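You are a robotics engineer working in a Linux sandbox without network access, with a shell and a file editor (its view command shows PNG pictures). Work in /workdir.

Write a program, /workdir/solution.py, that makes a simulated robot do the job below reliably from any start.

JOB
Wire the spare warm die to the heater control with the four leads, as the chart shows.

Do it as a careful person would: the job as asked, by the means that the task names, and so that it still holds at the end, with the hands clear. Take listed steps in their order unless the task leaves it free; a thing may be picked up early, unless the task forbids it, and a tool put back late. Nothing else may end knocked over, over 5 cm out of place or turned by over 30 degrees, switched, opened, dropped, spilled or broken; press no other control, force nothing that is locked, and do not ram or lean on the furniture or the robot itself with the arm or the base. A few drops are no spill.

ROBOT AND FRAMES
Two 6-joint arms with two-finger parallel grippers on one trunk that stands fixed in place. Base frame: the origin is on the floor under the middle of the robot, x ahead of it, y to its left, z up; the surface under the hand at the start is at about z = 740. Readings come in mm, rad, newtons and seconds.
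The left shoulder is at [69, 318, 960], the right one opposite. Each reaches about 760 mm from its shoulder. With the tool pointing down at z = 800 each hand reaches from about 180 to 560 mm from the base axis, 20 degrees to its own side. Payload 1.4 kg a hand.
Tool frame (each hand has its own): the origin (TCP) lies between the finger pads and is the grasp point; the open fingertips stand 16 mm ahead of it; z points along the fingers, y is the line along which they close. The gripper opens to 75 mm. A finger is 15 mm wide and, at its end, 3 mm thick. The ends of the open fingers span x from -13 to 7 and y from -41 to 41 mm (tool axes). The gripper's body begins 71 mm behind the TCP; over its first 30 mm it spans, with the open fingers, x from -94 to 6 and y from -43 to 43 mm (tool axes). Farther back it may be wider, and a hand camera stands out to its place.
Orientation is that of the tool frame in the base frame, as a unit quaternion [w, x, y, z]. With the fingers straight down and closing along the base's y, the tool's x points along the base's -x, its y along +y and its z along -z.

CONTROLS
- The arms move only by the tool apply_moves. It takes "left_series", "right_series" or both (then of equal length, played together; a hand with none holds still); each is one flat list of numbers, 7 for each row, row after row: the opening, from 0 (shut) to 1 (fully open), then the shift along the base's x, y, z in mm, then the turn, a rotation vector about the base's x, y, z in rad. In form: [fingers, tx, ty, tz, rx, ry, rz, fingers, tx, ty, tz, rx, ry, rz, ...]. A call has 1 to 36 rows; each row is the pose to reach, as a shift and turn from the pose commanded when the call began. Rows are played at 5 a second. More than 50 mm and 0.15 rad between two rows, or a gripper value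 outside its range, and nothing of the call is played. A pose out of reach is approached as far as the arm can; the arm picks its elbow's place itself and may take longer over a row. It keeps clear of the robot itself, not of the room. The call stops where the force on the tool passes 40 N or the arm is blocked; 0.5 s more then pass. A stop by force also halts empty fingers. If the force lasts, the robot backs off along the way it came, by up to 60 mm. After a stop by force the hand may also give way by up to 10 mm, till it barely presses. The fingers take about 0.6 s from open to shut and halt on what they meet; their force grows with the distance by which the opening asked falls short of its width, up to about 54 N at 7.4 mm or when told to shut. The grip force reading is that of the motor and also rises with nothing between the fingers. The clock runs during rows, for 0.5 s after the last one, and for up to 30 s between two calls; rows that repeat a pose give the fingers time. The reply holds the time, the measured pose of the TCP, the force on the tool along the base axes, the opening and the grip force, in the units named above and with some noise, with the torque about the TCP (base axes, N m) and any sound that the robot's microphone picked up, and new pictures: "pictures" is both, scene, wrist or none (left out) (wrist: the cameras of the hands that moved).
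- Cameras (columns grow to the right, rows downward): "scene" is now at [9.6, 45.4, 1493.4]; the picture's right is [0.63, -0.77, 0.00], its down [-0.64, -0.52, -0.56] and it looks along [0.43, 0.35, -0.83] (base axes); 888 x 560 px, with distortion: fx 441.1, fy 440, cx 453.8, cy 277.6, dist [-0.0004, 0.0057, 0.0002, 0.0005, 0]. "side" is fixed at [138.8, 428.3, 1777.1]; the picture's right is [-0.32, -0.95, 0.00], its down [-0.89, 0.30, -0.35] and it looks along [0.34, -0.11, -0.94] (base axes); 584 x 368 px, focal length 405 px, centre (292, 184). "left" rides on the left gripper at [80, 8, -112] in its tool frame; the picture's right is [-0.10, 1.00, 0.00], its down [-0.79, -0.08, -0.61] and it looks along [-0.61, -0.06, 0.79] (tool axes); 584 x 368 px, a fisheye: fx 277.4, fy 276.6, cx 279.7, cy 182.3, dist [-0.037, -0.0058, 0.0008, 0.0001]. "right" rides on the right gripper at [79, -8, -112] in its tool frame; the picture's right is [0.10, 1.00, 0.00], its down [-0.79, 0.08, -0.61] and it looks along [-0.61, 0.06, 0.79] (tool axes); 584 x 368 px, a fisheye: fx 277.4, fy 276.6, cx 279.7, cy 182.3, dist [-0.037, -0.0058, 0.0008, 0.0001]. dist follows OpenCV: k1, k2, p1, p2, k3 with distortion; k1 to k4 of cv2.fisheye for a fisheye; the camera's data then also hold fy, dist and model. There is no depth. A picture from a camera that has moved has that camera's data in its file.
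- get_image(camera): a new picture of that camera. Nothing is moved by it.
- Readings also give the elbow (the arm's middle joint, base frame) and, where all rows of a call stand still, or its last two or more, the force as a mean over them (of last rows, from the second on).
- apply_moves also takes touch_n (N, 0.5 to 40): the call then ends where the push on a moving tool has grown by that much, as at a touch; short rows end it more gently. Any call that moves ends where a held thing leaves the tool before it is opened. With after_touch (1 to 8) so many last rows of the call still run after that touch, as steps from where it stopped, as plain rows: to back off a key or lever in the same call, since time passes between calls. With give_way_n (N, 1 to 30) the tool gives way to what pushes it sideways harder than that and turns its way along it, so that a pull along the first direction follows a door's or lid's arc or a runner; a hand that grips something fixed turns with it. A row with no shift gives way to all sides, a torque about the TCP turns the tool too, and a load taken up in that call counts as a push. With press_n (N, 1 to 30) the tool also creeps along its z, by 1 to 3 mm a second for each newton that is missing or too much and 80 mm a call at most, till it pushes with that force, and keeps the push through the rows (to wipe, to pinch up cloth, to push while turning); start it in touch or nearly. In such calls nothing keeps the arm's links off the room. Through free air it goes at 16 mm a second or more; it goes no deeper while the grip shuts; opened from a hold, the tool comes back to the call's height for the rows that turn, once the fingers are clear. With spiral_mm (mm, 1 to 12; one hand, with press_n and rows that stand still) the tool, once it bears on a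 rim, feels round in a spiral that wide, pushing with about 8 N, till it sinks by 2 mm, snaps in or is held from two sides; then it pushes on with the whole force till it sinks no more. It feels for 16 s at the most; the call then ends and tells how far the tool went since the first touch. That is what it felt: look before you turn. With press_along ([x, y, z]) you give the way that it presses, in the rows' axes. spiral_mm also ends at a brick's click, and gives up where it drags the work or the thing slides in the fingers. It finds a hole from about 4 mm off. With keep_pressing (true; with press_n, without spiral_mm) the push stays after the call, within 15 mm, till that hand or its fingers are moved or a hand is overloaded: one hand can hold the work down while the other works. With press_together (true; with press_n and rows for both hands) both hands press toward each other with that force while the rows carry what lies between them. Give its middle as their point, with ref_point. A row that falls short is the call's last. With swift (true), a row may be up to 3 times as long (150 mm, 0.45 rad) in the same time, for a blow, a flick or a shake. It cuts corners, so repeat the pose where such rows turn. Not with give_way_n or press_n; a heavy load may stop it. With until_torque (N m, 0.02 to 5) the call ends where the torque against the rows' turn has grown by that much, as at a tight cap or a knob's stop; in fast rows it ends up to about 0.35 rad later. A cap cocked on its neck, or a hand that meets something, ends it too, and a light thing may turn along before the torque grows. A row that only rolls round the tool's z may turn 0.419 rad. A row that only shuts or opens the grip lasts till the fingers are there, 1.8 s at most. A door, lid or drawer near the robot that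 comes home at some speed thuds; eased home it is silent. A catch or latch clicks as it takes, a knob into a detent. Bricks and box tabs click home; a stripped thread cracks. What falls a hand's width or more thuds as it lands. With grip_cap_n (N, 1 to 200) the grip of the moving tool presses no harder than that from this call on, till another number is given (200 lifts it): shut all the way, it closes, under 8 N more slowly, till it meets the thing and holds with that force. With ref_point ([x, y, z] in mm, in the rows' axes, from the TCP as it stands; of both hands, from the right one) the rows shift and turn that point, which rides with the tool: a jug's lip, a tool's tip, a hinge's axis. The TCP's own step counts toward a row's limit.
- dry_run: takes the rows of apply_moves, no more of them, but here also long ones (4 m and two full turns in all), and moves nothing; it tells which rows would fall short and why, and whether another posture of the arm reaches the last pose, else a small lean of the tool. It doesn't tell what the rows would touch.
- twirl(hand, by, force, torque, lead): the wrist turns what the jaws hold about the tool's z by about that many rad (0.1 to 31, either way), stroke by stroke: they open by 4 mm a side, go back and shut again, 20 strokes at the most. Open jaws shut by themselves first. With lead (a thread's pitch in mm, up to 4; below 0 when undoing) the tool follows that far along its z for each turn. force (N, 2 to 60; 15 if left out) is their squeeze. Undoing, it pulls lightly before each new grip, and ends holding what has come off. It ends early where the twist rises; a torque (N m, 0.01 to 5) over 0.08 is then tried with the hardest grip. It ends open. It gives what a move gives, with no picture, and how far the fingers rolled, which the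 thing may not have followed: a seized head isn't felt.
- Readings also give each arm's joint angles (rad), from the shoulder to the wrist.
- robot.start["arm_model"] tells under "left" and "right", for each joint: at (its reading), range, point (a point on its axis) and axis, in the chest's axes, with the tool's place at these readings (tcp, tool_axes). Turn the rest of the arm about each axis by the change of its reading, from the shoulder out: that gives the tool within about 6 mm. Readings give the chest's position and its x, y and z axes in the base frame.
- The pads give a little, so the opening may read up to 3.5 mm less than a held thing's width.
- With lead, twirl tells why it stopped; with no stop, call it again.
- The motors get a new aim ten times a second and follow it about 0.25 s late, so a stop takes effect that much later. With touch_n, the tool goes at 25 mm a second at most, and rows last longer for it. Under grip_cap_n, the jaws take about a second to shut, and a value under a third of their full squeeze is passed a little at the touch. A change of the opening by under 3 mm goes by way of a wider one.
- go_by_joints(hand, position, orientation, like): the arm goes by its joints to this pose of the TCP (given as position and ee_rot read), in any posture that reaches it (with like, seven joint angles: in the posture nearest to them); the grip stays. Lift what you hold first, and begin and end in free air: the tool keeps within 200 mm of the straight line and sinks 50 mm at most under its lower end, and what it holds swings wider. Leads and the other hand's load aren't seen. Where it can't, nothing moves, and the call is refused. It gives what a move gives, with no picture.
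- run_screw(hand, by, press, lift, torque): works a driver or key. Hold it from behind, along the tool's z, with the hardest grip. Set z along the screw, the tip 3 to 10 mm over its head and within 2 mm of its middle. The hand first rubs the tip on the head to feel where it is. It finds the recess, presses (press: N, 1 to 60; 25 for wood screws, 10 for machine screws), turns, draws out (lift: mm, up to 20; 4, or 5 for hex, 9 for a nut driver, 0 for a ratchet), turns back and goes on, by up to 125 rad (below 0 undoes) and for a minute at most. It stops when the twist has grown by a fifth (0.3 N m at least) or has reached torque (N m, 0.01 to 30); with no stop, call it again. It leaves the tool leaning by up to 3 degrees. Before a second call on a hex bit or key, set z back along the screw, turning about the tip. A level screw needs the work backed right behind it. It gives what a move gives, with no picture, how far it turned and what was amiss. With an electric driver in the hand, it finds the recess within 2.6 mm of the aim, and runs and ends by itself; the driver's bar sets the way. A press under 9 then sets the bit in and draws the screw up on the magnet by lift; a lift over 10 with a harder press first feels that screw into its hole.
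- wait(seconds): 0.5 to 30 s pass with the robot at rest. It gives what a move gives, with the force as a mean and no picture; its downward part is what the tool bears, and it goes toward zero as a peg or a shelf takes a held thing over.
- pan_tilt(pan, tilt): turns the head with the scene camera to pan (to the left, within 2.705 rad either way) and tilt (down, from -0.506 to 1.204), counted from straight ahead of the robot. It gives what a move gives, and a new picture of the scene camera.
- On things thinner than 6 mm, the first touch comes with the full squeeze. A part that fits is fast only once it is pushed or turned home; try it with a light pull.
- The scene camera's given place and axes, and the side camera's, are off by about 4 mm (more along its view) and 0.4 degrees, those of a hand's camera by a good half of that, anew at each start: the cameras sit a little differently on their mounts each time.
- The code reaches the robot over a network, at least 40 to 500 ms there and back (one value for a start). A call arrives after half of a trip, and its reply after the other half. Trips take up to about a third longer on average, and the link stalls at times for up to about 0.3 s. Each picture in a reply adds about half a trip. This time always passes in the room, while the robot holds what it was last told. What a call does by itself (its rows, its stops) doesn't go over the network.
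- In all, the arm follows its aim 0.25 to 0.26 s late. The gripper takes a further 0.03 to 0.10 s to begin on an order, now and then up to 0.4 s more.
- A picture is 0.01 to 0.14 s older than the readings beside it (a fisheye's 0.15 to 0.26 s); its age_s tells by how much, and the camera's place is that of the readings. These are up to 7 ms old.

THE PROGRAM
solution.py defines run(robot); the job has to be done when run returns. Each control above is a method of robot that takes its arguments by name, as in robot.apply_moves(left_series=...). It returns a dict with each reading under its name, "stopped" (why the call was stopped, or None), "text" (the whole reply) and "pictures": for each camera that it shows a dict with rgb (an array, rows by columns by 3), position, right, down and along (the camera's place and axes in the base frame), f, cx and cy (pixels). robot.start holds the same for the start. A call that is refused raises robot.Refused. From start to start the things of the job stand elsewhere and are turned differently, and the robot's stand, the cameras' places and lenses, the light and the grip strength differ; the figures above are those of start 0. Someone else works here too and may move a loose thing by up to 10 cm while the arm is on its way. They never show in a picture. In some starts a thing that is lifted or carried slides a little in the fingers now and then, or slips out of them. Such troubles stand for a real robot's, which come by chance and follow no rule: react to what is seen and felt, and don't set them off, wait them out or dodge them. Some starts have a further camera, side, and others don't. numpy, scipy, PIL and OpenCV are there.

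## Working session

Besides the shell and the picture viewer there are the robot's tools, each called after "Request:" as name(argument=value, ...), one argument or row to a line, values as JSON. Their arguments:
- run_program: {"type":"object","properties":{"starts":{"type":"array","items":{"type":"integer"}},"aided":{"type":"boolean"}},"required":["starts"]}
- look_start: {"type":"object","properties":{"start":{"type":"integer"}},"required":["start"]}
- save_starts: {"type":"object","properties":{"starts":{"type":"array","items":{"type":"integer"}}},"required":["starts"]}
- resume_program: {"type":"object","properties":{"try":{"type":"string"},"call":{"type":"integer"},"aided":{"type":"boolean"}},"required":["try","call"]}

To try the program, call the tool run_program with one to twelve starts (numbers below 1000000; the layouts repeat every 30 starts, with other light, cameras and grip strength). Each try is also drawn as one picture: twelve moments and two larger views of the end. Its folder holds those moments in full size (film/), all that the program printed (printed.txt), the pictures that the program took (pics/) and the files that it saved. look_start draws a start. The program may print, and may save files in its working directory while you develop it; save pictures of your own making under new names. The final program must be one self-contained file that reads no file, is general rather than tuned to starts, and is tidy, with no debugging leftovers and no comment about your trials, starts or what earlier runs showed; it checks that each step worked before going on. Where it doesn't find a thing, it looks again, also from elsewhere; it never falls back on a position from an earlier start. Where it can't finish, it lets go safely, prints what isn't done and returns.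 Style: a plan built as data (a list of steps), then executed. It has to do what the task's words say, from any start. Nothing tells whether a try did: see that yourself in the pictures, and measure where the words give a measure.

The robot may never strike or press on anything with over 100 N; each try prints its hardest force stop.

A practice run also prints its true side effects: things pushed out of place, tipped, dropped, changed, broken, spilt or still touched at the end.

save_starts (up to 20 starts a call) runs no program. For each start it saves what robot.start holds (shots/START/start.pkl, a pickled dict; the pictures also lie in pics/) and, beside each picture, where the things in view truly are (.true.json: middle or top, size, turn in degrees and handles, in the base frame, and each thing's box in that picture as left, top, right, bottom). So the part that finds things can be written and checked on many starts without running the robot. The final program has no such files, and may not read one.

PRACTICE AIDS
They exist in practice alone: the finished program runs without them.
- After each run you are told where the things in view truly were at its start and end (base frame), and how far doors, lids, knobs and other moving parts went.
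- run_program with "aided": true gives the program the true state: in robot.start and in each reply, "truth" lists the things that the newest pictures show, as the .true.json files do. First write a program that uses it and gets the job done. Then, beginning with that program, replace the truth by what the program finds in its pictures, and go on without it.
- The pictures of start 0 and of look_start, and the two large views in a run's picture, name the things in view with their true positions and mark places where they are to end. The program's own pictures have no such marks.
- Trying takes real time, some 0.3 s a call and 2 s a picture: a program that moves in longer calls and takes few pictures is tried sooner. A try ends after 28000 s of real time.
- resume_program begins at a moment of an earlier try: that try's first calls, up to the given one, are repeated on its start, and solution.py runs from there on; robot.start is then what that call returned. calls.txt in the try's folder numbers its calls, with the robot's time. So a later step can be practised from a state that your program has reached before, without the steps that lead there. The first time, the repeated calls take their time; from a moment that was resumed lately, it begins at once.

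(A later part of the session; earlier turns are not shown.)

```bash
cd /workdir; cat src/g_cell.py
```

```text
# ---------------------------------------------------------------- planning

ROBOT_BOXES = [((-200, -415, 700), (152, 415, 868)), ((15, 255, 850), (105, 345, 1080)), ((15, -345, 850), (105, -255, 1080))]
# The hand's pitch, and how far a plug's middle lies ahead of the TCP, so that the hand stays above the boxes while the plug goes home.
HOLDS = [(37 * DEG, 11.0), (32 * DEG, 15.0)]
PLUG_OPENING, CABLE_OPENING, WIDE_OPENING = 25.0, 15.0, 45.0
PLUG_WIDTHS, DIAGONAL_WIDTH, CABLE_WIDTHS = (11.5, 15.5), 19.5, (1.0, 3.8)  # what the shut fingers may read
OVER_CABLES = 6.0  # with the fingertips that high, a plug can be taken from between cables
STIFF_LENGTH = 85.0  # so much of a lead follows the fingers like a rod
CLEAR_OF_FRONTS = -35.0  # a loose end that lies nearer gets dragged along the boxes, where no finger reaches it
NO_LOAD = np.zeros((0, 3))


def held_pose(hold):
    """A plug that is held in this way, in the tool's frame."""
    return inverse(tool_pose((-hold[1], 0, 12), 0, hold[0]))


class Approach:
    """A way into a socket: the hold, the roll about the pin, and how far before the front the pin's tip is aimed.

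    Where the robot's body is near, the plug comes in swung aside about its tip, and straightens as it enters.
    """

    def __init__(self, colour, socket, hold, roll, spare, swing):
        self.colour, self.socket, self.hold, self.roll, self.swing = colour, socket, hold, roll, swing
        self.pin, self.standoff, self.tip = PIN[colour], PIN[colour] + spare, X * (BODY[0] + PIN[colour])

    def plug(self, rig, gap):
        """The plug's pose while its body stands this far from the front."""
        swung = about(Z, self.swing * ramp(gap, self.pin - 8, self.pin))
        return socket_pose(rig, self.socket, gap) @ pose(self.tip, swung) @ pose(-self.tip, about(X, self.roll))


def lying(place, yaw, radius):
    return flat_pose(place.real, place.imag, BENCH + radius, yaw)


class Grip:
    """A way to take a plug, or the cable, from the bench.

    The hand leans along the target's x, or against it, and is rolled about that line. It may stand askew: the fingers square a plug up.
    The fingertips come down to the bench, or stay above it by rise.
    """

    def __init__(self, colour, target, on_plug=True, hold=HOLDS[0], roll=0.0, skew=0.0, backward=False, rise=0.0):
        self.colour, self.target, self.on_plug, self.hold, self.roll, self.backward = colour, target, on_plug, hold, roll, backward
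        self.rise, self.on_edge = rise, False  # a twisted cable may stand its plug on edge
        self.heading, self.hoist = None, 0.0  # in laying down: which way the plug is meant to point; the lift that gets it over the bench's edge
        self.opening, self.radius = (PLUG_OPENING + 22 * abs(skew), BODY[2]) if on_plug else (CABLE_OPENING, CABLE_RADIUS)
        self.skin = hand_points(round(self.opening))
        self.effort = 1.2 * abs(roll) + (0.35 + 6 * roll ** 2) * (not on_plug) + 0.4 * abs(skew) + 1.2 * skew ** 2 + rise / 20
        self.yaw = skew + np.pi * backward
        tool, up = tool_pose(-hold[1] * X, 0, hold[0], roll), about(X, roll) @ Z
        lowest = carry(tool, self.skin[:4])[:, 2].min()
        self.offset = flat_pose(0, 0, rise, self.yaw) @ shifted(tool, -up * (self.radius + lowest) / up[2])

    def tool(self, lift=0.0):
        """The hand's pose with the fingertips this far above the bench."""
        return shifted(self.target @ self.offset, Z * lift)

    def moved(self, place, yaw):
        """The same hold, upright, with the target at another place on the bench."""
        return Grip(self.colour, lying(place, yaw, self.radius), self.on_plug, self.hold, backward=self.backward, rise=self.rise)


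def plugging_grips(colour, target, hold):
    """The grips from which a plug can go straight into a socket."""
    return [Grip(colour, target, True, hold, roll * DEG, skew * DEG) for roll in (0, -13, 13) for skew in (0, -12, 12, -24, 24, -35, 35)]


def moving_grips(colour, target, on_plug, backward, rise=0.0):
    """The grips by which a plug or the cable can be laid elsewhere."""
    rolls, skews = ((0, -10, 10, -23, 23), (0, -25, 25)) if on_plug else ((0, -8, 8, -15, 15, -23, 23), (0,))
    return [Grip(colour, target, on_plug, (pitch * DEG, (0.27 if on_plug else 0.2) * pitch), roll * DEG, skew * DEG, backward, rise)
            for pitch in (15, 0, 35) for roll in rolls for skew in skews if abs(roll) < 20 or pitch < 20 and not rise]


def drag(path, places):
    """Where the far end of a long piece of lead gets to, and its heading, when the near end is pulled to places."""
    run = np.r_[0, np.cumsum(np.abs(np.diff(path)))]
    nodes = np.interp(np.linspace(0, run[-1], int(run[-1] / 50) + 2), run, path)
    points = np.tile(nodes[:, None], len(places))
    for share in np.linspace(0, 1, 13)[1:]:
        points[0] = nodes[0] + share * (places - nodes[0])
        for k, link in enumerate(np.abs(np.diff(nodes))):
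            way = points[k + 1] - points[k]
            points[k + 1] = points[k] + way * link / np.maximum(np.abs(way), link)
    return points[-1], np.angle(points[-1] - points[-2])


def swing(path, places, turns):
    """The same for a stiff piece that is also turned."""
    return places + (path[-1] - path[0]) * np.exp(1j * turns), np.angle(path[-1] - path[-2]) + turns


def foresee(path, places, turns, origin):
    """The same for any piece once it is let go, with the doubt of it; the lead's other end lies at origin.

    A stiff piece springs back if it is turned farther against the line from origin than the slack cable bends by itself.
    """
    if length_of(path) > STIFF_LENGTH:
        ends, headings = drag(path, places)
        return ends, headings, ramp(np.abs(ends - path[-1]), 0, 25)
    (ends, headings), line = swing(path, places, turns), np.angle(path[-1] - origin)
    bend = wrap(np.angle(path[-1] - path[-2]) - line) + turns - wrap(np.angle(ends - origin) - line)
    free = np.interp(np.abs(ends - origin) / CABLE_LENGTH, (0.2, 0.6, 0.8, 1), (113, 75, 52, 20)) * DEG
    back = 0.6 * (np.clip(bend, -free, free) - bend)
    return ends + 70 * np.exp(1j * headings) * (np.exp(1j * back) - 1), headings + back, length_of(path) / 200 + 2 * np.abs(back)


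class Planner:
    """What is known of the bench, and the choice of grips and routes."""

    FIELD = np.arange(-400, 301, 20.0), np.arange(-640, 641, 32.0), np.arange(0, 360, 15) * DEG  # plug poses in the rig's frame

    def __init__(self, arm, rig, wiring):
        self.arm, self.rig, self.wiring = arm, rig, wiring
        self.leads, self.approaches, self.seated = {}, {}, set()
        self.tried = []  # where leads were gripped
        self.aimed = {colour: [] for colour in wiring}  # which way a plug was meant to point, for each move since the last success
        self.daring = np.inf  # how much hindrance is put up with

    def local(self, places):
        return (places - spot(self.rig[:3, 3])) * np.exp(-1j * yaw_of(self.rig))

    def open_bench(self, local):
        """Which places in the rig's frame lie before the boxes and in plain view."""
        ahead = (local * np.exp(1j * yaw_of(self.rig))).real + self.rig[0, 3]
        return (local.real > BENCH_EDGE + 30) & (local.real < -60) & (np.abs(local.imag) < 450) & (ahead > 225)

    def rig_clearance(self, tool, points):
        """The least distance of points of the tool from the rig, its plugs and the chart."""
        return box_distance(carry(inverse(self.rig) @ tool, points), RIG_BOXES + [CHART_BOX] + plug_boxes(self.seated)).min(axis=-1)

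    def body_clearance(self, tool, points):
        """The same for the robot's body."""
        return box_distance(carry(self.arm.order(tool), points), ROBOT_BOXES).min(axis=-1)

    def clearance(self, tool, points):
        return np.minimum(self.rig_clearance(tool, points), self.body_clearance(tool, points) - 3)

    def room(self, tool):
        return joint_room(self.arm.read_joints(tool))

    # ------------------------------------------------------------ routes

    def danger(self, route, points, margin):
        """By how much a route falls short of the room that the hand and the joints should have."""
        lacks = np.maximum([14 - self.rig_clearance(route, points), margin - self.body_clearance(route, points), 300 * (0.04 - self.room(route))], 0)
        return (lacks.max(axis=1) + lacks.mean(axis=1)).sum()

    def raised(self, tool, level, points, margin):
        """The best pose at a level above the tool's, and the cost of the way there."""
        rise = Z * max(0, level - tool[2, 3])
        ways = [shifted(tool, np.linspace(0, rise + aside, 5)) for aside in (0, -35 * self.rig[:3, 0], 40 * X)]
        costs = [self.danger(way, points, margin) / 2 + 2 * (way is not ways[0]) for way in ways]
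        return ways[np.argmin(costs)][-1], min(costs)

    def route(self, goal, points, height, margin):
        """A way from the hand's pose up, across and down to goal: low, direct, and clear of the rig and the robot's body."""
        arm, best = self.arm, (np.inf, None)
        for lift in (0, 30, 70, 120, 180):
            (first, up), (last, down) = (self.raised(end, BENCH + height + lift, points, margin) for end in (arm.tool, goal))
            swept = arm.sweep(first, last)
            straight = pose(np.linspace(first[:3, 3], last[:3, 3], len(swept)), swept[:, :3, :3])
            for bulge, route in itertools.product((0, 0.15, -0.15, 0.35, -0.35), (straight, swept)):
                cost = up + down + lift / 15 + 25 * abs(bulge)
                if cost < best[0]:
                    route = shifted(route, (route[:, :3, 3] - arm.shoulder) * np.outer(np.sin(np.linspace(0, np.pi, len(route))), (bulge, bulge, 0)))
                    cost += self.danger(route, points, margin) + max(0, BENCH + height - 20 - route[:, 2, 3].min())
                    best = min(best, (cost, route), key=lambda option: option[0])
        debug("route risk", round(best[0], 1)) if best[0] > 12 else 0  #D
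        return np.r_[best[1], [goal]]

    def looking_poses(self, count):
        """Easy poses, as unlike each other as may be, from which the hand's camera sees the sockets."""
        stands = np.array(list(itertools.product((-120, -80, -170), (-60, 20, -140, 100, -220), (120, 80), (0, 35, -35, 70, -70), (35, 15), (0, 20, -20))))
        tools = tool_pose(stands[:, :3], *stands[:, 3:].T * DEG)
        rays = np.array([(0, y, SOCKET_HEIGHT) for y in SOCKETS.values()]) - carry(tools, [CAMERA_PLACE])
        ranges = np.linalg.norm(rays, axis=-1)
        seen = (rays @ tools[:, :3, :3] @ CAMERA_AXIS > 0.75 * ranges) & (rays[..., 0] > 0.55 * ranges) & (ranges < 330)
        tools = self.rig @ tools[seen.sum(axis=1) >= 3]
        tools = tools[(self.room(tools) > 0.15) & (self.clearance(tools, hand_points(20)) > 30)]
        joints, chosen = self.arm.joints(tools) * (1.5, 1.5, 1.5, 1, 1, 0.5), [0]
        while len(chosen) < min(count, len(tools)):
            chosen.append(np.linalg.norm(joints[:, None] - joints[chosen], axis=2).min(axis=1).argmax())
        return tools[chosen[:1] + sorted(chosen[1:], key=lambda index: joints[index, 0] - 3 * joints[index, 5])]

    def best_approach(self, colour, socket):
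        """The way of holding a plug that leaves the hand most room, from before the socket to home."""
        best = np.inf, None
        for hold, roll, spare, swing in itertools.product(HOLDS, np.arange(-30, 31, 5) * DEG, (12, 8), np.array([0, 3, 6]) * DEG):
            cost = abs(roll) + 0.4 * (hold != HOLDS[0]) + (12 - spare) / 20 + 6 * swing
            if cost < best[0]:
                approach = Approach(colour, socket, hold, roll, spare, swing)
                tools = np.array([approach.plug(self.rig, gap) for gap in (approach.standoff, approach.pin, 1)]) @ inverse(held_pose(hold))
                cost += (max(0, 0.3 - self.room(tools).min()) * 6 + max(0, 10 - self.body_clearance(tools, hand_points(14)).min()) / 6
                         + max(0, 3 - self.rig_clearance(tools[-1], hand_points(14, 12))) / 2)
                best = min(best, (cost, approach), key=lambda option: option[0])
        debug("approach", socket, round(best[0], 2), best[1].hold[1], round(best[1].roll / DEG), best[1].standoff, round(best[1].swing / DEG))  #D
        return best[1]

    # ------------------------------------------------------------ grips

    def strain(self, grip):
        """What speaks against a grip at each of its targets: zero where it is easy, infinite where it cannot be done."""
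        tools = grip.tool().reshape(-1, 4, 4)
        room, free = self.room(tools), np.zeros(len(tools))
        within = room > 0.08
        if within.any():
            room[within] = np.minimum(room[within], self.room(shifted(tools[within], 45 * Z)))
            free[within] = self.clearance(tools[within], grip.skin)
        return np.where((room > 0.08) & (free > 8), grip.effort + ramp(room, 0.25, 0.08) / 2 + ramp(free, 20, 8), np.inf)

    def hindrance(self, grip, with_pin=False):
        """What speaks against a grip because other cable lies where the fingers come down, or on the pin; and earlier tries there."""
        place, least = spot(grip.target[:3, 3]), 50.0
        for colour, lead in self.leads.items():
            near = (lead.outline - place) * np.exp(-1j * yaw_of(grip.target))
            foreign = (colour != grip.colour) | (np.abs(near.imag) > 7 + 0.5 * np.abs(near.real))
            zones = [(near * np.exp(-1j * grip.yaw), 13, np.where(2 * lead.radii < grip.rise, 3, grip.opening / 2 + 3))]
            zones += [(near - BODY[0] - PIN[grip.colour] / 2, PIN[grip.colour] / 2 + 3, 3)] * with_pin
            for places, length, width in zones:
                gaps = np.maximum(np.abs(places.real) - length, np.abs(places.imag) - width) - lead.radii
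                least = gaps[foreign].min(initial=least)
        tries = sum(colour == grip.colour and on_plug == grip.on_plug and abs(before - place) < 15 for colour, on_plug, before in self.tried)
        hindrance = np.interp(least, (-8, -2, 0, 6), (5, 2.5, 0.8, 0)) + 1.2 * tries
        return hindrance if hindrance < self.daring else np.inf

    def plug_move(self, colour, limit):
        """The best grip from which a loose plug can go straight into a socket, and that socket; None if there is none.

        The lead's other loose end must not lie beyond limit, toward the boxes.
        """
        lead, best = self.leads[colour], (2.2, None)
        ends = [paths[0][-1] for paths in self.loose_ends(colour) if paths]
        for own, plug in enumerate(lead.plugs):
            if any(self.local(end).real > limit for end in ends[:own] + ends[own + 1:]):
                continue
            to_left = (self.local(spot(plug[:3, 3])) - self.local(lead.outline.mean())).imag
            socket = max(set(self.wiring[colour]) - self.seated, key=lambda name: SOCKETS[name] * to_left)
            for grip in plugging_grips(colour, plug, self.approaches[socket].hold):
                cost = self.strain(grip)[0] + self.hindrance(grip, True)
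                if cost < best[0]:
                    best = cost, (grip, socket)
                    grip.info = round(cost, 2), round(self.hindrance(grip, True), 2)  #D
        return best[1]

    # ------------------------------------------------------------ laying a lead elsewhere

    def work_left(self):
        """For each pose of a plug on the bench, about how many moves it needs before it can be plugged in."""
        x, y, yaw = np.meshgrid(*self.FIELD, indexing="ij")
        open_bench = self.open_bench(x + 1j * y)
        plugs, work = self.rig @ flat_pose(x[open_bench], y[open_bench], BODY[2], yaw[open_bench]), np.full(x.shape, np.inf)
        direct = [self.strain(grip) for grip in plugging_grips(None, plugs, HOLDS[0])]
        movable = [self.strain(grip) for backward in (False, True) for grip in moving_grips(None, plugs, True, backward) if grip.effort < 0.3]
        work[open_bench] = np.minimum(0.6 * np.min(direct, axis=0), 1.2 + 0.4 * np.min(movable, axis=0))
        way = ndimage.distance_transform_edt(np.tile(work > 0.5, 3), sampling=(20, 32, 15))
        return np.tile(np.minimum(work, 2) + 0.4 * (wrap(yaw) / np.pi) ** 2, 3) + way / 200

    def outlooks(self):
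        """The same where the plug's pose is foreseen well, and where only roughly."""
        return [ndimage.gaussian_filter(self.work_left, spread, mode="nearest") for spread in ((0.6, 0.4, 1), (1.4, 0.9, 3))]

    def outlook(self, colour, places, yaws, doubt=0.0):
        """What speaks against a plug coming to lie at these poses; with a doubt of 1 or more they are only roughly foreseen."""
        (xs, ys, turns), local = self.FIELD, self.local(places)
        cells = [(local.real - xs[0]) / 20, (local.imag - ys[0]) / 32, len(turns) * (1 + (yaws - yaw_of(self.rig)) / (2 * np.pi) % 1)]
        sure, rough = (ndimage.map_coordinates(field, cells, order=1, mode="nearest") for field in self.outlooks)
        others = np.concatenate([lead.outline for name, lead in self.leads.items() if name != colour] + [[np.inf]])
        crowded = np.mean([ramp(np.abs((places + ahead * np.exp(1j * yaws))[:, None] - others).min(axis=1), 42, 14) for ahead in (-5, 20)], axis=0)
        vague = np.minimum(doubt, 1)
        return (1 - vague) * sure + vague * rough + 0.25 * doubt + (1.2 - 0.3 * vague) * crowded

    def anchors(self, colour):
        return [anchor_at(self.rig, socket) for socket in self.wiring[colour] if socket in self.seated]

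    def destinations(self, colour, slack, turns):
        """Places in front of the boxes to which a point of a lead can be taken, slack being its way to a seated end; each with each turn."""
        places = spot(carry(self.rig, [(x, y, 0) for x in range(-250, -60, 20) for y in range(-420, 421, 30) if self.open_bench(np.array(x + 1j * y))]))
        for anchor in self.anchors(colour):
            places = places[np.abs(places - anchor) < slack]
        return (axis.ravel() for axis in np.meshgrid(places, turns))

    def plug_rest(self, grip, held_at):
        """A grip that lays a held plug down where it is easy to take again."""
        places, turns = self.destinations(grip.colour, CABLE_LENGTH - 80, np.arange(-90, 91, 15) * DEG)
        yaws, path = yaw_of(held_at) + turns, spot(carry(held_at, [0 * X, X]))
        origin, *_ = *self.anchors(grip.colour), spot(carry(self.rig, -150 * X))
        best = np.argmin(self.outlook(grip.colour, *foresee(path, places, turns, origin)) + np.abs(places - path[0]) / 500 + np.abs(turns) / 4
                         + self.strain(grip.moved(places, yaws)))
        return grip.moved(places[best], yaws[best])

    def loose_ends(self, colour):
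        """For each loose end, the path to its plug from each point of the cable. The place of an unseen plug is guessed."""
        lead, ends = self.leads[colour], []
        boots = [spot(carry(plug, -X * (BODY[0] + BOOT))) for plug in lead.plugs]
        for plug, boot in zip(lead.plugs, boots):
            ends.append([np.r_[path, spot(plug[:3, 3])] for path in lead.trace(boot)])
        known = boots + self.anchors(colour)
        while len(known) < 2 and len(lead.spots) > 1:
            origin = known[0] if known else max(lead.trace(lead.spots[0]), key=length_of)[0]
            longest = max(lead.trace(origin), key=lambda path: length_of(path) * (np.abs(np.diff(path[:-1])).max(initial=0) < 90))
            way = longest[0] - longest[min(3, len(longest) - 1)]
            missing = np.clip(CABLE_LENGTH - length_of(longest), 0, CABLE_LENGTH if boots or self.anchors(colour) else 60)
            beyond = longest[0] + (missing + BOOT + BODY[0]) * np.exp(1j * np.angle(way))
            ends.append([np.r_[path, beyond] for path in lead.trace(longest[0] + 0.1 * way)])
            known.append(longest[0])
        return ends

    def holds(self, colour):
        """The grips by which a lead may be moved, the best first: each with its cost and its paths to the loose ends."""
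        lead, ends, found = self.leads[colour], self.loose_ends(colour), []
        if not len(lead.spots) or not ends:
            return found
        on_cable = [(lying(place, along, CABLE_RADIUS), paths)
                    for place, along, height, paths in zip(lead.spots, lead.cable[:, 2], lead.heights, zip(*ends))
                    if height < 14 and all(length_of(path[:-1]) > (14 if end < len(lead.plugs) else 35) for end, path in enumerate(paths))]
        on_plugs = []
        for own, plug in enumerate(lead.plugs):
            place, nearest = spot(plug[:3, 3]), np.argmin([length_of(path) for path in ends[own]])
            on_plugs.append((plug, [spot(carry(plug, [0 * X, X])) if end == own else np.r_[place, paths[nearest]] for end, paths in enumerate(ends)]))
        kinds = (False, on_cable, 0), (True, on_plugs, 0), (True, on_plugs, OVER_CABLES)
        for (on_plug, targets, rise), backward in itertools.product(kinds, (False, True)):
            if targets:
                styles = moving_grips(colour, np.array([target for target, _ in targets]), on_plug, backward, rise)
                costs = np.array([self.strain(grip) + abs(grip.hold[0] - 15 * DEG) / 3 for grip in styles])
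                for (target, paths), cost, style in zip(targets, costs.min(axis=0), costs.argmin(axis=0)):
                    grip = copy.copy(styles[style])
                    grip.target, path = target, min(paths, key=length_of)
                    doubt = length_of(path) / 400 + np.abs(np.diff(path[:-1])).max(initial=9) / 100
                    found.append((cost + self.hindrance(grip) + doubt, grip, paths))
        return sorted((item for item in found if item[0] < np.inf), key=lambda item: item[0])

    def best_move(self, grip, paths):
        """Where to take a gripped lead so that its plugs come to lie well: the cost, and the grip there."""
        start, nearest, anchors = spot(grip.target[:3, 3]), min(map(length_of, paths)), self.anchors(grip.colour)
        turns = np.arange(-120, 121, 15) * DEG if nearest < STIFF_LENGTH else np.arange(-45, 46, 15) * DEG
        slack = max([CABLE_LENGTH + BOOT + BODY[0] - nearest - 45] + [abs(start - anchor) for anchor in anchors])
        places, turns = self.destinations(grip.colour, slack, turns)
        if not len(places):
            return np.inf, None
        there = grip.moved(places, yaw_of(grip.target) + turns)
        change = self.arm.read_joints(there.tool()) - self.arm.read_joints(grip.tool())
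        line = self.local(np.linspace(start, places, 20))
        costs = (self.strain(there) / 2 + np.abs(places - start) / 400 + np.abs(turns) / 5
                 + 3 * ((line.real > 0) & (np.abs(line.imag) < 255))[2:].any(axis=0))
        tether = self.leads[grip.colour].spots
        tether = tether[np.abs(tether[:, None] - np.concatenate(paths)).min(axis=1) > 15]
        for colour, lead in self.leads.items():
            crossings = tether[np.abs(tether[:, None] - lead.spots).min(axis=1, initial=99) < 12]
            if len(self.anchors(colour)) == 2 and len(crossings):
                span = sum(np.abs(places - anchor) for anchor in self.anchors(colour)) - np.abs(crossings - start).min()
                costs += 3 * ramp(span, CABLE_LENGTH - 30, CABLE_LENGTH + 40)
        costs[np.abs(change[:, 0] - change[:, 5] - turns) > np.pi / 2] = np.inf
        places, turns, costs = (values[costs < np.inf] for values in (places, turns, costs))
        if not len(places):
            return np.inf, None
        idle, stride = 1, 45 + 20 * min(len(self.aimed[grip.colour]), 4)
        expected = []  #D
        for path in sorted(paths, key=length_of, reverse=True):
            origin, *_ = *anchors, *(other[-1] for other in paths if other is not path), start
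            ends, headings, doubt = foresee(path, places, turns, origin)
            stays = ramp(np.abs(ends - path[-1] + 30 * (np.exp(1j * headings) - np.exp(1j * np.angle(path[-1] - path[-2])))), stride, 15)
            costs += 2 * np.maximum(self.outlook(grip.colour, ends, headings, doubt), 1.5 * stays)
            costs += 2 * ramp(self.local(ends).real, CLEAR_OF_FRONTS - 20, CLEAR_OF_FRONTS + 10)
            idle = np.minimum(idle, stays)
            if length_of(path) > STIFF_LENGTH:
                costs += 1.5 * np.maximum(((places - start) * np.exp(-1j * np.angle(path[-1] - start))).real, 0) / length_of(path)
            if length_of(path) < 220:
                costs += 2 * ramp(self.local(swing(path, places, turns)[0]).real, BENCH_EDGE + 45, BENCH_EDGE)
            expected.append((length_of(path), ends, headings))  #D
        costs += 2 * idle + sum(0.5 * ramp(np.cos(headings - heading), 0, 0.7) for heading in self.aimed[grip.colour][-4:])
        best = costs.argmin()
        there = grip.moved(places[best], yaw_of(grip.target) + turns[best])
        there.heading = headings[best]
        if min(self.local(path[-1]).real for path in paths) < BENCH_EDGE - 20:
            there.hoist = SOCKET_HEIGHT + np.sqrt(min([140 ** 2] + [slack ** 2 - abs(places[best] - anchor) ** 2 for anchor in anchors]))
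        there.expected = [(ends[best], headings[best]) for _, ends, headings in sorted(expected, key=lambda item: item[0])]  #D
        return costs[best], there

    def relay(self, colour):
        """The grips, before and after, that best bring the loose ends of a lead to hand; None if there are none."""
        best, taken = (np.inf, None), []
        for cost, grip, paths in self.holds(colour):
            place, yaw = spot(grip.target[:3, 3]), yaw_of(grip.target) + grip.yaw
            if len(taken) < 20 and all(abs(place - other) > 25 or abs(wrap(yaw - heading)) > 2 for other, heading in taken):
                taken.append((place, yaw))
                more, there = self.best_move(grip, paths)
                if cost + more < best[0]:
                    best = cost + more, (grip, there)
                    grip.info = round(cost, 2), round(more, 2), [round(length_of(path)) for path in paths]  #D
        return best[1]

    def next_move(self, colour):
        """A grip on a plug and its socket, or some grip and where to take it; None if nothing can be done."""
        impatience = 20 * max(0, sum(item[0] == colour for item in self.tried) - 4)
        return self.plug_move(colour, CLEAR_OF_FRONTS + impatience) or self.relay(colour) or self.plug_move(colour, np.inf)
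```

```bash
cd /workdir; cat src/h_skills.py src/i_run.py
```

```text
# ---------------------------------------------------------------- the work

# Poses in the rig's frame from which the hand looks for a lead: x, y, z, then yaw, pitch and roll in degrees.
SEARCH_STANDS = [(-150, 0, 200, 90, 0, 0), (-150, 0, 200, -90, 0, 0), (-130, 250, 200, 70, 0, 0), (-130, -200, 200, -70, 0, 0),
                 (20, 0, 220, 90, 0, 0), (20, 0, 220, -90, 0, 0)]
HEAD_TURNS = [(0, 0.95), (0.1, 1.1), (-0.25, 0.9), (0.3, 0.85), (-0.1, 0.7)]  # pan away from the boxes, and tilt
PIN_OFFSETS = [(0, 0), (0, 2.5), (0, -2.5), (2.5, 0), (-2.5, 0)]  # aside and up, for one try after another
HOME_GAP, STIRRED = 6.0, 1.2  # from above, a seated plug looks no farther out than that, and keeps its place that well
PUSHES = (15, 19, 24)  # N, with a new grip before each harder push
DARINGS = (1.6, 3.2, 9, 9, 9)  # for one round through the leads after another
MOST_MOVES = 60


class Job:
    """The robot's skills. Each checks its result and raises Setback if it did not work."""

    def __init__(self, robot):
        self.robot = robot
        self.arms = [Arm(robot, side) for side in ("left", "right")]
        self.arm = self.rig = self.wiring = self.plan = self.holding = None
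        self.unsure, self.inspected, self.first_seen = set(), [], {}
        self.crossed, self.cleared = {}, []
        self.faint = set()  # the colours whose plugs may show badly in the fingers
        self.fresh = self.at_socket = False
        self.floor = 1.0  # how much sooner than reckoned the fingertips meet the bench

    # ------------------------------------------------------------ moving

    @staticmethod
    def rest_pose(arm):
        return arm.tool_at(np.array([1.8 * np.sign(arm.shoulder[1]), 0.2, 1.45, 1.35, 0, 0]))

    def stand(self, x, y, z, *angles):
        """A looking pose; None if the hand cannot stand there."""
        tool = self.rig @ tool_pose((x, y, z), *np.multiply(angles, DEG))
        return tool if self.plan.room(tool) > 0.1 and self.plan.clearance(tool, hand_points(20)) > 30 else None

    def travel(self, goal, load=NO_LOAD, height=95.0, opening=None, look=False, tolerance=15.0, onward=()):
        """Move to goal, if the robot's own body allows the poses that are to follow it."""
        arm = self.arm
        points = np.r_[hand_points(round(max(arm.width, opening or 0))), load]
        for margin in (20, 35, 55):
            route = self.plan.route(goal, points, height, margin)
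            if arm.can_follow(np.array([*route, *onward])):
                break
            debug("route refused", margin)  #D
        else:
            if onward:
                raise Setback("the robot's own body is in the way")
        leash = min(10 + 10 * self.plan.daring, 45) if self.holding and self.plan.seated else np.inf  # a caught lead must not tug at seated plugs
        reply = arm.play(arm.order(route), opening, look=look, leash=leash)
        if not reply["stopped"] and tolerance / 2 < np.linalg.norm(arm.tool[:3, 3] - goal[:3, 3]) < leash:
            debug("   off", arm.tool[:3, 3] - goal[:3, 3])  #D
            reply = arm.play([arm.order(goal)], look=look, leash=leash)
        if reply["stopped"] or np.linalg.norm(arm.tool[:3, 3] - goal[:3, 3]) > tolerance:
            self.fresh = False
            raise Setback("the arm did not get where it was sent")
        return reply

    def clear_view(self):
        for arm in self.arms:
            raised = shifted(arm.tool, Z * max(0, BENCH + 250 - arm.tool[2, 3]))
            if arm.play(arm.order(arm.sweep(raised, self.rest_pose(arm))), opening=20)["stopped"]:
                raise Setback(f"the {arm.side} arm was stopped on its way aside")

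    def park(self):
        if np.linalg.norm(self.arm.tool[:3, 3] - self.rest_pose(self.arm)[:3, 3]) > 50:
            self.travel(self.rest_pose(self.arm), height=130, tolerance=50)

    # ------------------------------------------------------------ looking

    def head_view(self, pan, tilt):
        return View(self.robot.pan_tilt(pan=float(pan), tilt=float(tilt))["pictures"]["scene"])

    def bench_view(self, pan=0.0, tilt=0.95):
        return self.head_view(np.angle(spot(carry(self.rig, -60 * X))) + pan, tilt)

    def find_boxes(self):
        for pan, tilt in [(0.5, 0.95), (0, 0.95), (-0.5, 0.95), (0.9, 1.05), (0.3, 0.7)]:
            self.rig, match = find_rig(self.head_view(pan, tilt), 550 * np.array([np.cos(pan), np.sin(pan), 0]))
            if match > 0.5:
                debug("rig", self.rig[:2, 3], yaw_of(self.rig) / DEG, match)  #D
                self.arm = self.arms[int(self.rig[1, 3] < 0)]
                return
        raise Setback("the heater control and the die holder were not found")

    def read_wiring(self):
        for pan, tilt in HEAD_TURNS:
            self.wiring = read_chart(self.bench_view(pan, tilt))
            if self.wiring:
                debug("chart", pan, tilt, self.wiring)  #D
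                self.plan = Planner(self.arm, self.rig, self.wiring)
                return
        raise Setback("the chart could not be read")

    def calibrate(self):
        """Look at the fronts from several poses to learn the arm's errors."""
        arm = self.arm
        for tool in self.plan.looking_poses(11):
            view = arm.view(self.travel(tool, height=110, look=True))
            known = len(arm.sightings) > 2
            match = match_fronts(view, self.rig, arm.tool[:3, 3], (6, 2 * DEG) if known else (15, 4 * DEG), 16 if known else 36)
            debug("  calib", _local(self, tool), match and (len(match[1]), round(np.abs(view.project(match[1]) - match[2]).mean(), 1)))  #D
            if match:
                arm.learn(view, *match[1:])
        debug("errors", arm.errors[:6] / DEG, arm.errors[6:12], arm.errors[12:] / DEG)  #D
        if len(arm.sightings) < 4:
            raise Setback("the hand's camera did not find the sockets")
        self.plan.approaches = {socket: self.plan.best_approach(colour, socket) for colour in self.wiring for socket in self.wiring[colour]}

    def sight_fronts(self, reply):
        """The hand's picture, and the rig's frame as it shows there."""
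        view = self.arm.view(reply)
        match = match_fronts(view, self.rig, self.arm.tool[:3, 3], (3, 0.15 * DEG), 10)
        debug("NOFRONTS") if not match else 0  #D
        return view, view.pose @ inverse(match[0]) @ self.rig if match else self.rig

    def see_leads(self, view):
        self.plan.leads = find_leads(view, self.rig, {colour: self.filled(colour) for colour in self.wiring})

    def survey(self):
        """Find the leads. Note the sockets with a cable across them, and those whose plugs do not look seated or have stirred."""
        self.park()
        view = self.bench_view()
        self.see_leads(view)
        self.fresh = True
        SPY.note("survey", (self.rig, self.arm.errors, set(self.plan.seated), list(self.plan.tried), self.wiring))  #D
        debug("survey", {colour: (len(lead.plugs), len(lead.cable)) for colour, lead in self.plan.leads.items()})  #D
        self.crossed = {socket: other for colour in self.wiring for socket in self.wiring[colour]
                        if self.cleared.count(socket) < 4 and (other := cable_across(view, self.rig, socket, colour))}
        for colour in self.wiring:
            for socket in self.filled(colour):
                place = find_plugged(view, self.rig, socket, colour)
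                gap, aside = (99, 0) if place is None else place
                first_gap, first_aside = self.first_seen.setdefault(socket, (gap, aside))
                stirred = max(gap - first_gap, abs(aside - first_aside)) > STIRRED
                pinches = socket in self.crossed and gap > np.median([seen for seen, _ in self.first_seen.values()]) + 2.5
                if pinches or self.inspected.count(socket) < (3 if stirred else 1 if gap > HOME_GAP else 0):
                    self.unsure.add(socket)

    def search(self, colour):
        """Look for a lead from other places, until something can be done with it."""
        self.fresh = False
        self.park()
        for pan, tilt in HEAD_TURNS[1:3]:
            self.see_leads(self.bench_view(pan, tilt))
            move = self.plan.next_move(colour)
            if move:
                return move
        for stand in SEARCH_STANDS:
            tool = self.stand(*stand)
            if tool is not None:
                self.see_leads(self.arm.view(self.travel(tool, look=True)))
                move = self.plan.next_move(colour)
                if move:
                    return move
        return None

    def find_target(self, view, grip, reach):
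        """Move the grip's target to where this picture shows it."""
        place, yaw, found = np.r_[grip.target[:2, 3], BENCH + grip.radius], yaw_of(grip.target), None
        if grip.on_plug:
            plug, score = search_plug(view, grip.colour, place, reach, yaw + np.arange(-30, 31, 10) * DEG)
            fits = [fit_plug(view, grip.colour, plug @ pose(abs(roll) * 4 * Z, about(X, roll)), np.r_[6, 3, 2.5, 4 * DEG, 1.5 * DEG, 6 * DEG])
                    for roll in (0, 0.5, -0.5)]
            debug("     fits", [round(fit[1], 2) for fit in fits])  #D
            plug, share = max(fits, key=lambda fit: fit[1] + 0.15 * (fit is fits[0]))
            grip.on_edge |= max(fit[1] for fit in fits) > fits[0][1] + 0.04
            debug("     plug seen", plug[:3, 3] - place, round(wrap(yaw_of(plug) - yaw) / DEG), round(score, 2), round(share, 2))  #D
            if score > 0.55 and share > 0.4:
                found = flat_pose(*plug[:3, 3], yaw_of(plug))
        else:
            paint, points = bench_map(view, view.paint(grip.colour), CABLE_RADIUS, place, (reach + 12, reach + 12), 1, yaw)
            cable = cable_points(paint, points, 1, 3)
            if len(cable):
                x, y, along = cable[np.abs(spot(cable) - spot(place)).argmin()]
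                debug("     cable seen", np.r_[x, y] - place[:2], round(wrap(2 * (along - yaw)) / 2 / DEG))  #D
                if np.cos(2 * (along - yaw)) > 0:
                    found = flat_pose(x, y, place[2], yaw + wrap(2 * (along - yaw)) / 2)
        if found is None:
            self.fresh = False
            raise Setback(f"the {grip.colour} lead is not where it was")
        grip.target[:] = found
        if self.plan.clearance(grip.tool(), grip.skin) < 3 or self.plan.room(grip.tool()) < 0.03:
            raise Setback(f"there is no room for the hand at the {grip.colour} lead")

    # ------------------------------------------------------------ picking up and laying down

    def shut(self, grip, look=False):
        arm = self.arm
        self.holding = grip
        reply = arm.play([arm.aim], opening=0, hold=4, touching=True, look=look)
        debug("     shut", arm.width)  #D
        self.check_hold()
        return reply

    def check_hold(self):
        grip = self.holding
        low, high = np.add(PLUG_WIDTHS, (0, 12 * abs(grip.roll))) if grip.on_plug else CABLE_WIDTHS
        if not low < self.arm.width < max(high, DIAGONAL_WIDTH * grip.on_edge):
            raise Setback(f"the {grip.colour} lead is not properly in the fingers")

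    def release(self):
        """Open the fingers and lift them away; over the bench, spread them so that no cable stays caught between them."""
        arm, over_bench = self.arm, not self.at_socket
        arm.play([arm.aim], opening=max(PLUG_OPENING if self.holding.on_plug else CABLE_OPENING, arm.width + 8), hold=2, touching=True)
        self.holding, self.at_socket, across = None, False, arm.tool[:3, 1]
        arm.play([arm.order(shifted(arm.tool, 32 * (Z - across * across[2])))], step=15)
        ways = shifted(arm.tool, np.outer((0, 25), Z))
        if over_bench and self.plan.clearance(ways, hand_points(WIDE_OPENING)).min() > 5 and self.plan.room(ways).min() > 0.04:
            arm.play(arm.order(ways[1:]), opening=WIDE_OPENING, step=8)

    def reach(self, grip):
        """Bring the open fingers down round the grip's target."""
        arm = self.arm
        self.find_target(arm.view(self.travel(grip.tool(45), opening=grip.opening, look=True, onward=[grip.tool()])), grip, 20)
        self.find_target(arm.view(arm.play([arm.order(grip.tool(lift)) for lift in (35, 19)], step=15, look=True)), grip, 8)
        self.fresh = False
        arm.play([arm.order(grip.tool((17 if grip.on_plug else 9) - grip.rise))], step=15)
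        if grip.rise:
            arm.settle(grip.tool(self.floor))
        else:
            arm.play([arm.order(grip.tool(self.floor + 3)), arm.order(grip.tool(self.floor), -Z * (2.5 + 6 * abs(grip.roll)))], step=8, touching=True)
            self.floor = (self.floor + np.clip(arm.loaded_tool[2, 3] - grip.tool()[2, 3] - 1, 0, 4)) / 2
        debug("     down", grip.target[:3, :3].T @ (arm.loaded_tool[:3, 3] - grip.tool()[:3, 3]))  #D

    def lay(self, there):
        lifts = [lift for lift in np.arange(60, there.hoist, 15) if self.plan.room(there.tool(lift)) > 0.05]
        for lift in lifts[-1:] + [12]:
            self.travel(there.tool(lift), height=50, tolerance=40)
        self.check_hold()
        self.arm.play([self.arm.order(there.tool(self.floor + 2))], step=8, touching=True)
        self.release()

    def let_go(self):
        """Lay down whatever is in the fingers, or leave it in its socket."""
        grip, arm = self.holding, self.arm
        if grip is None:
            return
        if self.at_socket:
            arm.play([arm.order(arm.loaded_tool)], step=9, touching=True)
            return self.release()
        try:
            if grip.on_plug and not grip.backward and arm.width > 8 and arm.tool[2, 3] > BENCH + 35:
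                self.lay(self.plan.plug_rest(grip, arm.tool @ held_pose(grip.hold)))
        except Setback as setback:
            print("Setback:", setback)
        if self.holding:
            low = shifted(arm.tool, Z * min(0, BENCH + 22 - arm.tool[2, 3]))
            if arm.width > 1 and self.plan.clearance(low, grip.skin) > 5:
                arm.play([arm.order(low)], step=15, touching=True)
            self.release()

    # ------------------------------------------------------------ plugging in

    def refit(self, view, colour, guess, spread, least_share):
        """The plug's pose in the fingers, as this picture shows it."""
        rolled = pose(rotation=about(X, np.pi / 4 * (self.arm.width > PLUG_WIDTHS[1] + 1)))
        seen, share = fit_plug(view, colour, self.arm.tool @ guess, np.r_[spread, 0.3 * DEG, DEG, 0.3 * DEG], (8, 5, 3, 2, 1.5), rolled)
        tip = X * (BODY[0] + PIN[colour])
        held = shifted(guess, carry(inverse(self.arm.tool) @ seen, tip) - carry(guess, tip))
        ahead, aside, above = inverse(held)[:3, 3]
        debug("     refit", (inverse(guess) @ held)[:3, 3], "hold", inverse(held)[:3, 3], round(share, 2))  #D
        if share < least_share or not -22 < ahead < -2 or abs(aside) > 5 or not 4 < above < 19:
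            self.faint.add(colour)
            raise Setback(f"the {colour} plug does not sit well in the fingers")
        return held

    def push_home(self, insertion, limits):
        """Seat the held plug and let go of it, or draw it back if its pin does not go in. Gives "fast", "stuck" or "out"."""
        self.at_socket = True
        self.unsure.add(insertion.approach.socket)
        if not insertion.seat(limits) and insertion.withdraw(10):
            self.note_empty(insertion.approach.socket)
            return "out"
        self.let_go()
        return "fast" if self.arm.snapped else "stuck"

    def note_empty(self, socket):
        self.at_socket = False
        self.unsure.discard(socket)
        self.first_seen.pop(socket, None)

    def note_seated(self, socket):
        self.plan.seated.add(socket)
        self.plan.aimed[self.plan.approaches[socket].colour].clear()
        self.unsure.discard(socket)
        if self.arm.snapped:
            self.first_seen.pop(socket, None)

    def present(self, approach, held):
        """Carry the held plug over the hanging cables to its socket, and tip off any that stays on its pin. Gives the last reply."""
        arm, plug = self.arm, approach.plug(self.rig, approach.standoff)
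        load = carry(held, np.outer((-BODY[0] - BOOT, BODY[0], BODY[0] + approach.pin), X) - BODY[2] * Z)
        height = 125 if self.plan.seated.difference(self.wiring[approach.colour]) else 75
        for tipped in (35, 55, None):
            reply = self.travel(plug @ inverse(held), load, height, look=True)
            if not pin_covered(arm.view(reply), approach.colour, arm.tool @ held):
                return reply
            debug("COVERED")  #D
            if tipped:
                height = 140
                self.travel(shifted(plug, 90 * Z) @ pose(rotation=about(Y, tipped * DEG)) @ inverse(held), load, height, tolerance=40)
        raise Setback(f"another cable stays on the {approach.colour} plug")

    def shut_on_plug(self, grip, place):
        """Shut the fingers on a plug that lies at place. Gives its pose in them."""
        view = self.arm.view(self.shut(grip, look=True))
        guess = pose(carry(inverse(self.arm.loaded_tool), place) * (1, 0, 1), held_pose(grip.hold)[:3, :3])
        return self.refit(view, grip.colour, guess, (3, 2, 1.5), 0.35)

    def take_plug(self, grip):
        """Take a plug so that enough of it stands out before the fingers. Gives its pose in them."""
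        arm = self.arm
        self.reach(grip)
        held = self.shut_on_plug(grip, grip.target[:3, 3])
        plug, too_deep = arm.loaded_tool @ held, grip.hold[1] + inverse(held)[0, 3]
        if too_deep > 5:
            debug("     BENCH REGRIP", too_deep)  #D
            arm.play([arm.aim], opening=arm.width + 7, hold=2, touching=True)
            farther_back = shifted(arm.aim, -too_deep * plug[:3, 0])
            arm.play([shifted(farther_back, 8 * Z), farther_back], step=8, touching=True)
            held = self.shut_on_plug(grip, plug[:3, 3])
        return held

    def plug_in(self, grip, socket):
        """Take a plug from the bench and seat it."""
        arm, colour, approach = self.arm, grip.colour, self.plan.approaches[socket]
        held = self.take_plug(grip)
        debug("     held roll", round(approach.roll / DEG))  #D
        reply = self.present(approach, held)
        for offset in PIN_OFFSETS:
            self.check_hold()
            view, rig = self.sight_fronts(reply)
            held = self.refit(view, colour, held, (3, 1, 3), 0.45 if colour in self.faint else 0.65)
            reply, rig = None, rig @ pose((0, *offset))
            for gap in ((approach.standoff + approach.pin + 3) / 2, approach.pin + 3):
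                arm.play([arm.order(approach.plug(rig, gap) @ inverse(held))], step=15)
            outcome = self.push_home(Insertion(arm, approach, rig, held), PUSHES)
            if outcome == "fast":
                return self.note_seated(socket)
            if outcome == "stuck":
                raise Setback(f"the {colour} plug sticks in {socket}")
        raise Setback(f"the {colour} plug did not go into {socket}")

    def take_plugged(self, socket):
        """Look at a socket from near and close the fingers on the plug in it; None if there is none."""
        arm, approach, self.fresh = self.arm, self.plan.approaches[socket], False
        held = held_pose(approach.hold)
        self.plan.seated.discard(socket)
        self.unsure.add(socket)

        def hand(rig, gap, lift):
            return approach.plug(rig, gap) @ pose(Z * lift) @ inverse(held)

        view, rig = self.sight_fronts(self.travel(hand(self.rig, 5, 40), opening=PLUG_OPENING, look=True))
        place = find_plugged(view, rig, socket, approach.colour)
        if place is None:
            return self.note_empty(socket)
        gap = max(place[0], 1)
        for lift in (28, 18, 0):
            arm.play([arm.order(hand(rig, gap, lift))], step=10)
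        self.at_socket = True
        grip = Grip(approach.colour, socket_pose(rig, socket, gap), hold=approach.hold)
        grip.on_edge = True
        self.shut(grip)
        return Insertion(arm, approach, rig, held)

    def inspect(self, socket):
        """Make sure of a doubtful socket: push home the plug in it, if there is one."""
        self.inspected.append(socket)
        insertion = self.take_plugged(socket)
        if insertion:
            in_catch = insertion.place()[0] > (-7 if socket in self.first_seen else -4)  # then it does not snap again
            outcome = self.push_home(insertion, PUSHES[:2])
            if outcome == "fast" or outcome == "stuck" and in_catch:
                return self.note_seated(socket)
            if outcome == "stuck":
                self.unplug(socket)
            raise Setback(f"the plug does not go home in {socket}")

    def unplug(self, socket):
        """Draw a plug and lay it down, to begin anew with it."""
        debug("UNPLUG", socket)  #D
        insertion = self.take_plugged(socket)
        if insertion and insertion.withdraw(PUSHES[1]):
            self.note_empty(socket)
            self.plan.tried = [item for item in self.plan.tried if item[0] != insertion.approach.colour]
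            self.inspected = [other for other in self.inspected if other != socket]
        self.let_go()

    def advance(self, colour):
        """Do the next thing that this lead needs. Tells whether anything could be done."""
        doubtful, last_resort = self.unsure.intersection(self.wiring[colour]), self.plan.daring == DARINGS[-1]
        for socket in set(self.wiring[colour]).intersection(self.crossed) - self.filled(colour):
            in_the_way = doubtful & {socket} or self.filled(self.crossed[socket])  # a plug that pinches the cable, or the cable's own plugs
            if in_the_way:
                self.cleared.append(socket)
                self.unplug(min(in_the_way, key=lambda name: abs(SOCKETS[name] - SOCKETS[socket])))
                return True
        if doubtful:
            self.inspect(min(doubtful))
            return True
        move = self.plan.next_move(colour) or last_resort and self.search(colour)
        if not move and last_resort and self.filled(colour):
            self.unplug(min(self.filled(colour)))
            return True
        if not move:
            return False
        grip, goal = move
        describe(self, grip, goal)  #D
        self.plan.tried.append((colour, grip.on_plug, spot(grip.target[:3, 3])))
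        if goal in SOCKETS:
            self.plug_in(grip, goal)
        else:
            self.reach(grip)
            self.shut(grip)
            self.lay(goal)
            self.plan.aimed[colour].append(goal.heading)
        return True

    def filled(self, colour):
        return self.plan.seated.intersection(self.wiring[colour]) - self.unsure

    def connect(self, colour, daring):
        """Work on a lead until both its ends are seen to be seated."""
        self.plan.daring = daring
        for attempt in range(8, -1, -1):
            try:
                if not self.fresh:
                    self.survey()
                if len(self.filled(colour)) == 2:
                    return
                if not attempt or len(self.plan.tried) >= MOST_MOVES or not self.advance(colour):
                    break
            except (Setback, self.robot.Refused) as setback:
                print("Setback:", setback)
                self.let_go()
        raise Setback("it is put off")


# ---------------------------------------------------------------- the plan

def wiring_steps(job):
    """Both ends of each lead, the one nearest to the boxes first. What is put off is tried again after each lead, and in later rounds."""

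    def nearness(colour):
        places = job.plan.local(job.plan.leads[colour].outline)
        return places.real.mean() if len(places) else np.inf

    order = sorted(job.wiring, key=nearness, reverse=True)
    rounds = [(order[last::-1], DARINGS[0]) for last in range(len(order))] + [(order, daring) for daring in DARINGS]
    return [(f"plug in the {colour} lead", job.connect, (colour, daring)) for colours, daring in rounds for colour in colours]


def execute(robot, steps):
    """Do the steps in their order. Tells whether all of them worked."""
    worked = True
    for title, action, arguments in steps:
        try:
            action(*arguments)
        except (Setback, robot.Refused) as setback:
            print(f"Could not {title}: {setback}")
            worked = False
    return worked


def run(robot):
    job = Job(robot)
    preparation = [("move the arms out of the view", job.clear_view, ()), ("find the boxes", job.find_boxes, ()),
                   ("read the chart", job.read_wiring, ()), ("calibrate the hand", job.calibrate, ()), ("find the leads", job.survey, ())]
    for step in preparation:
        if not execute(robot, [step]) and not execute(robot, [step]):
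            print("Not done: no lead is plugged in.")
            return
    execute(robot, wiring_steps(job) + [("let go", job.let_go, ()), ("take the hand away", job.park, ())])
    missing = [f"{colour} in {socket}" for colour, sockets in job.wiring.items() for socket in sockets
               if socket not in job.plan.seated - job.unsure]
    print("Not done: " + ", ".join(missing) if missing else "All four leads are plugged in as the chart shows.")
```

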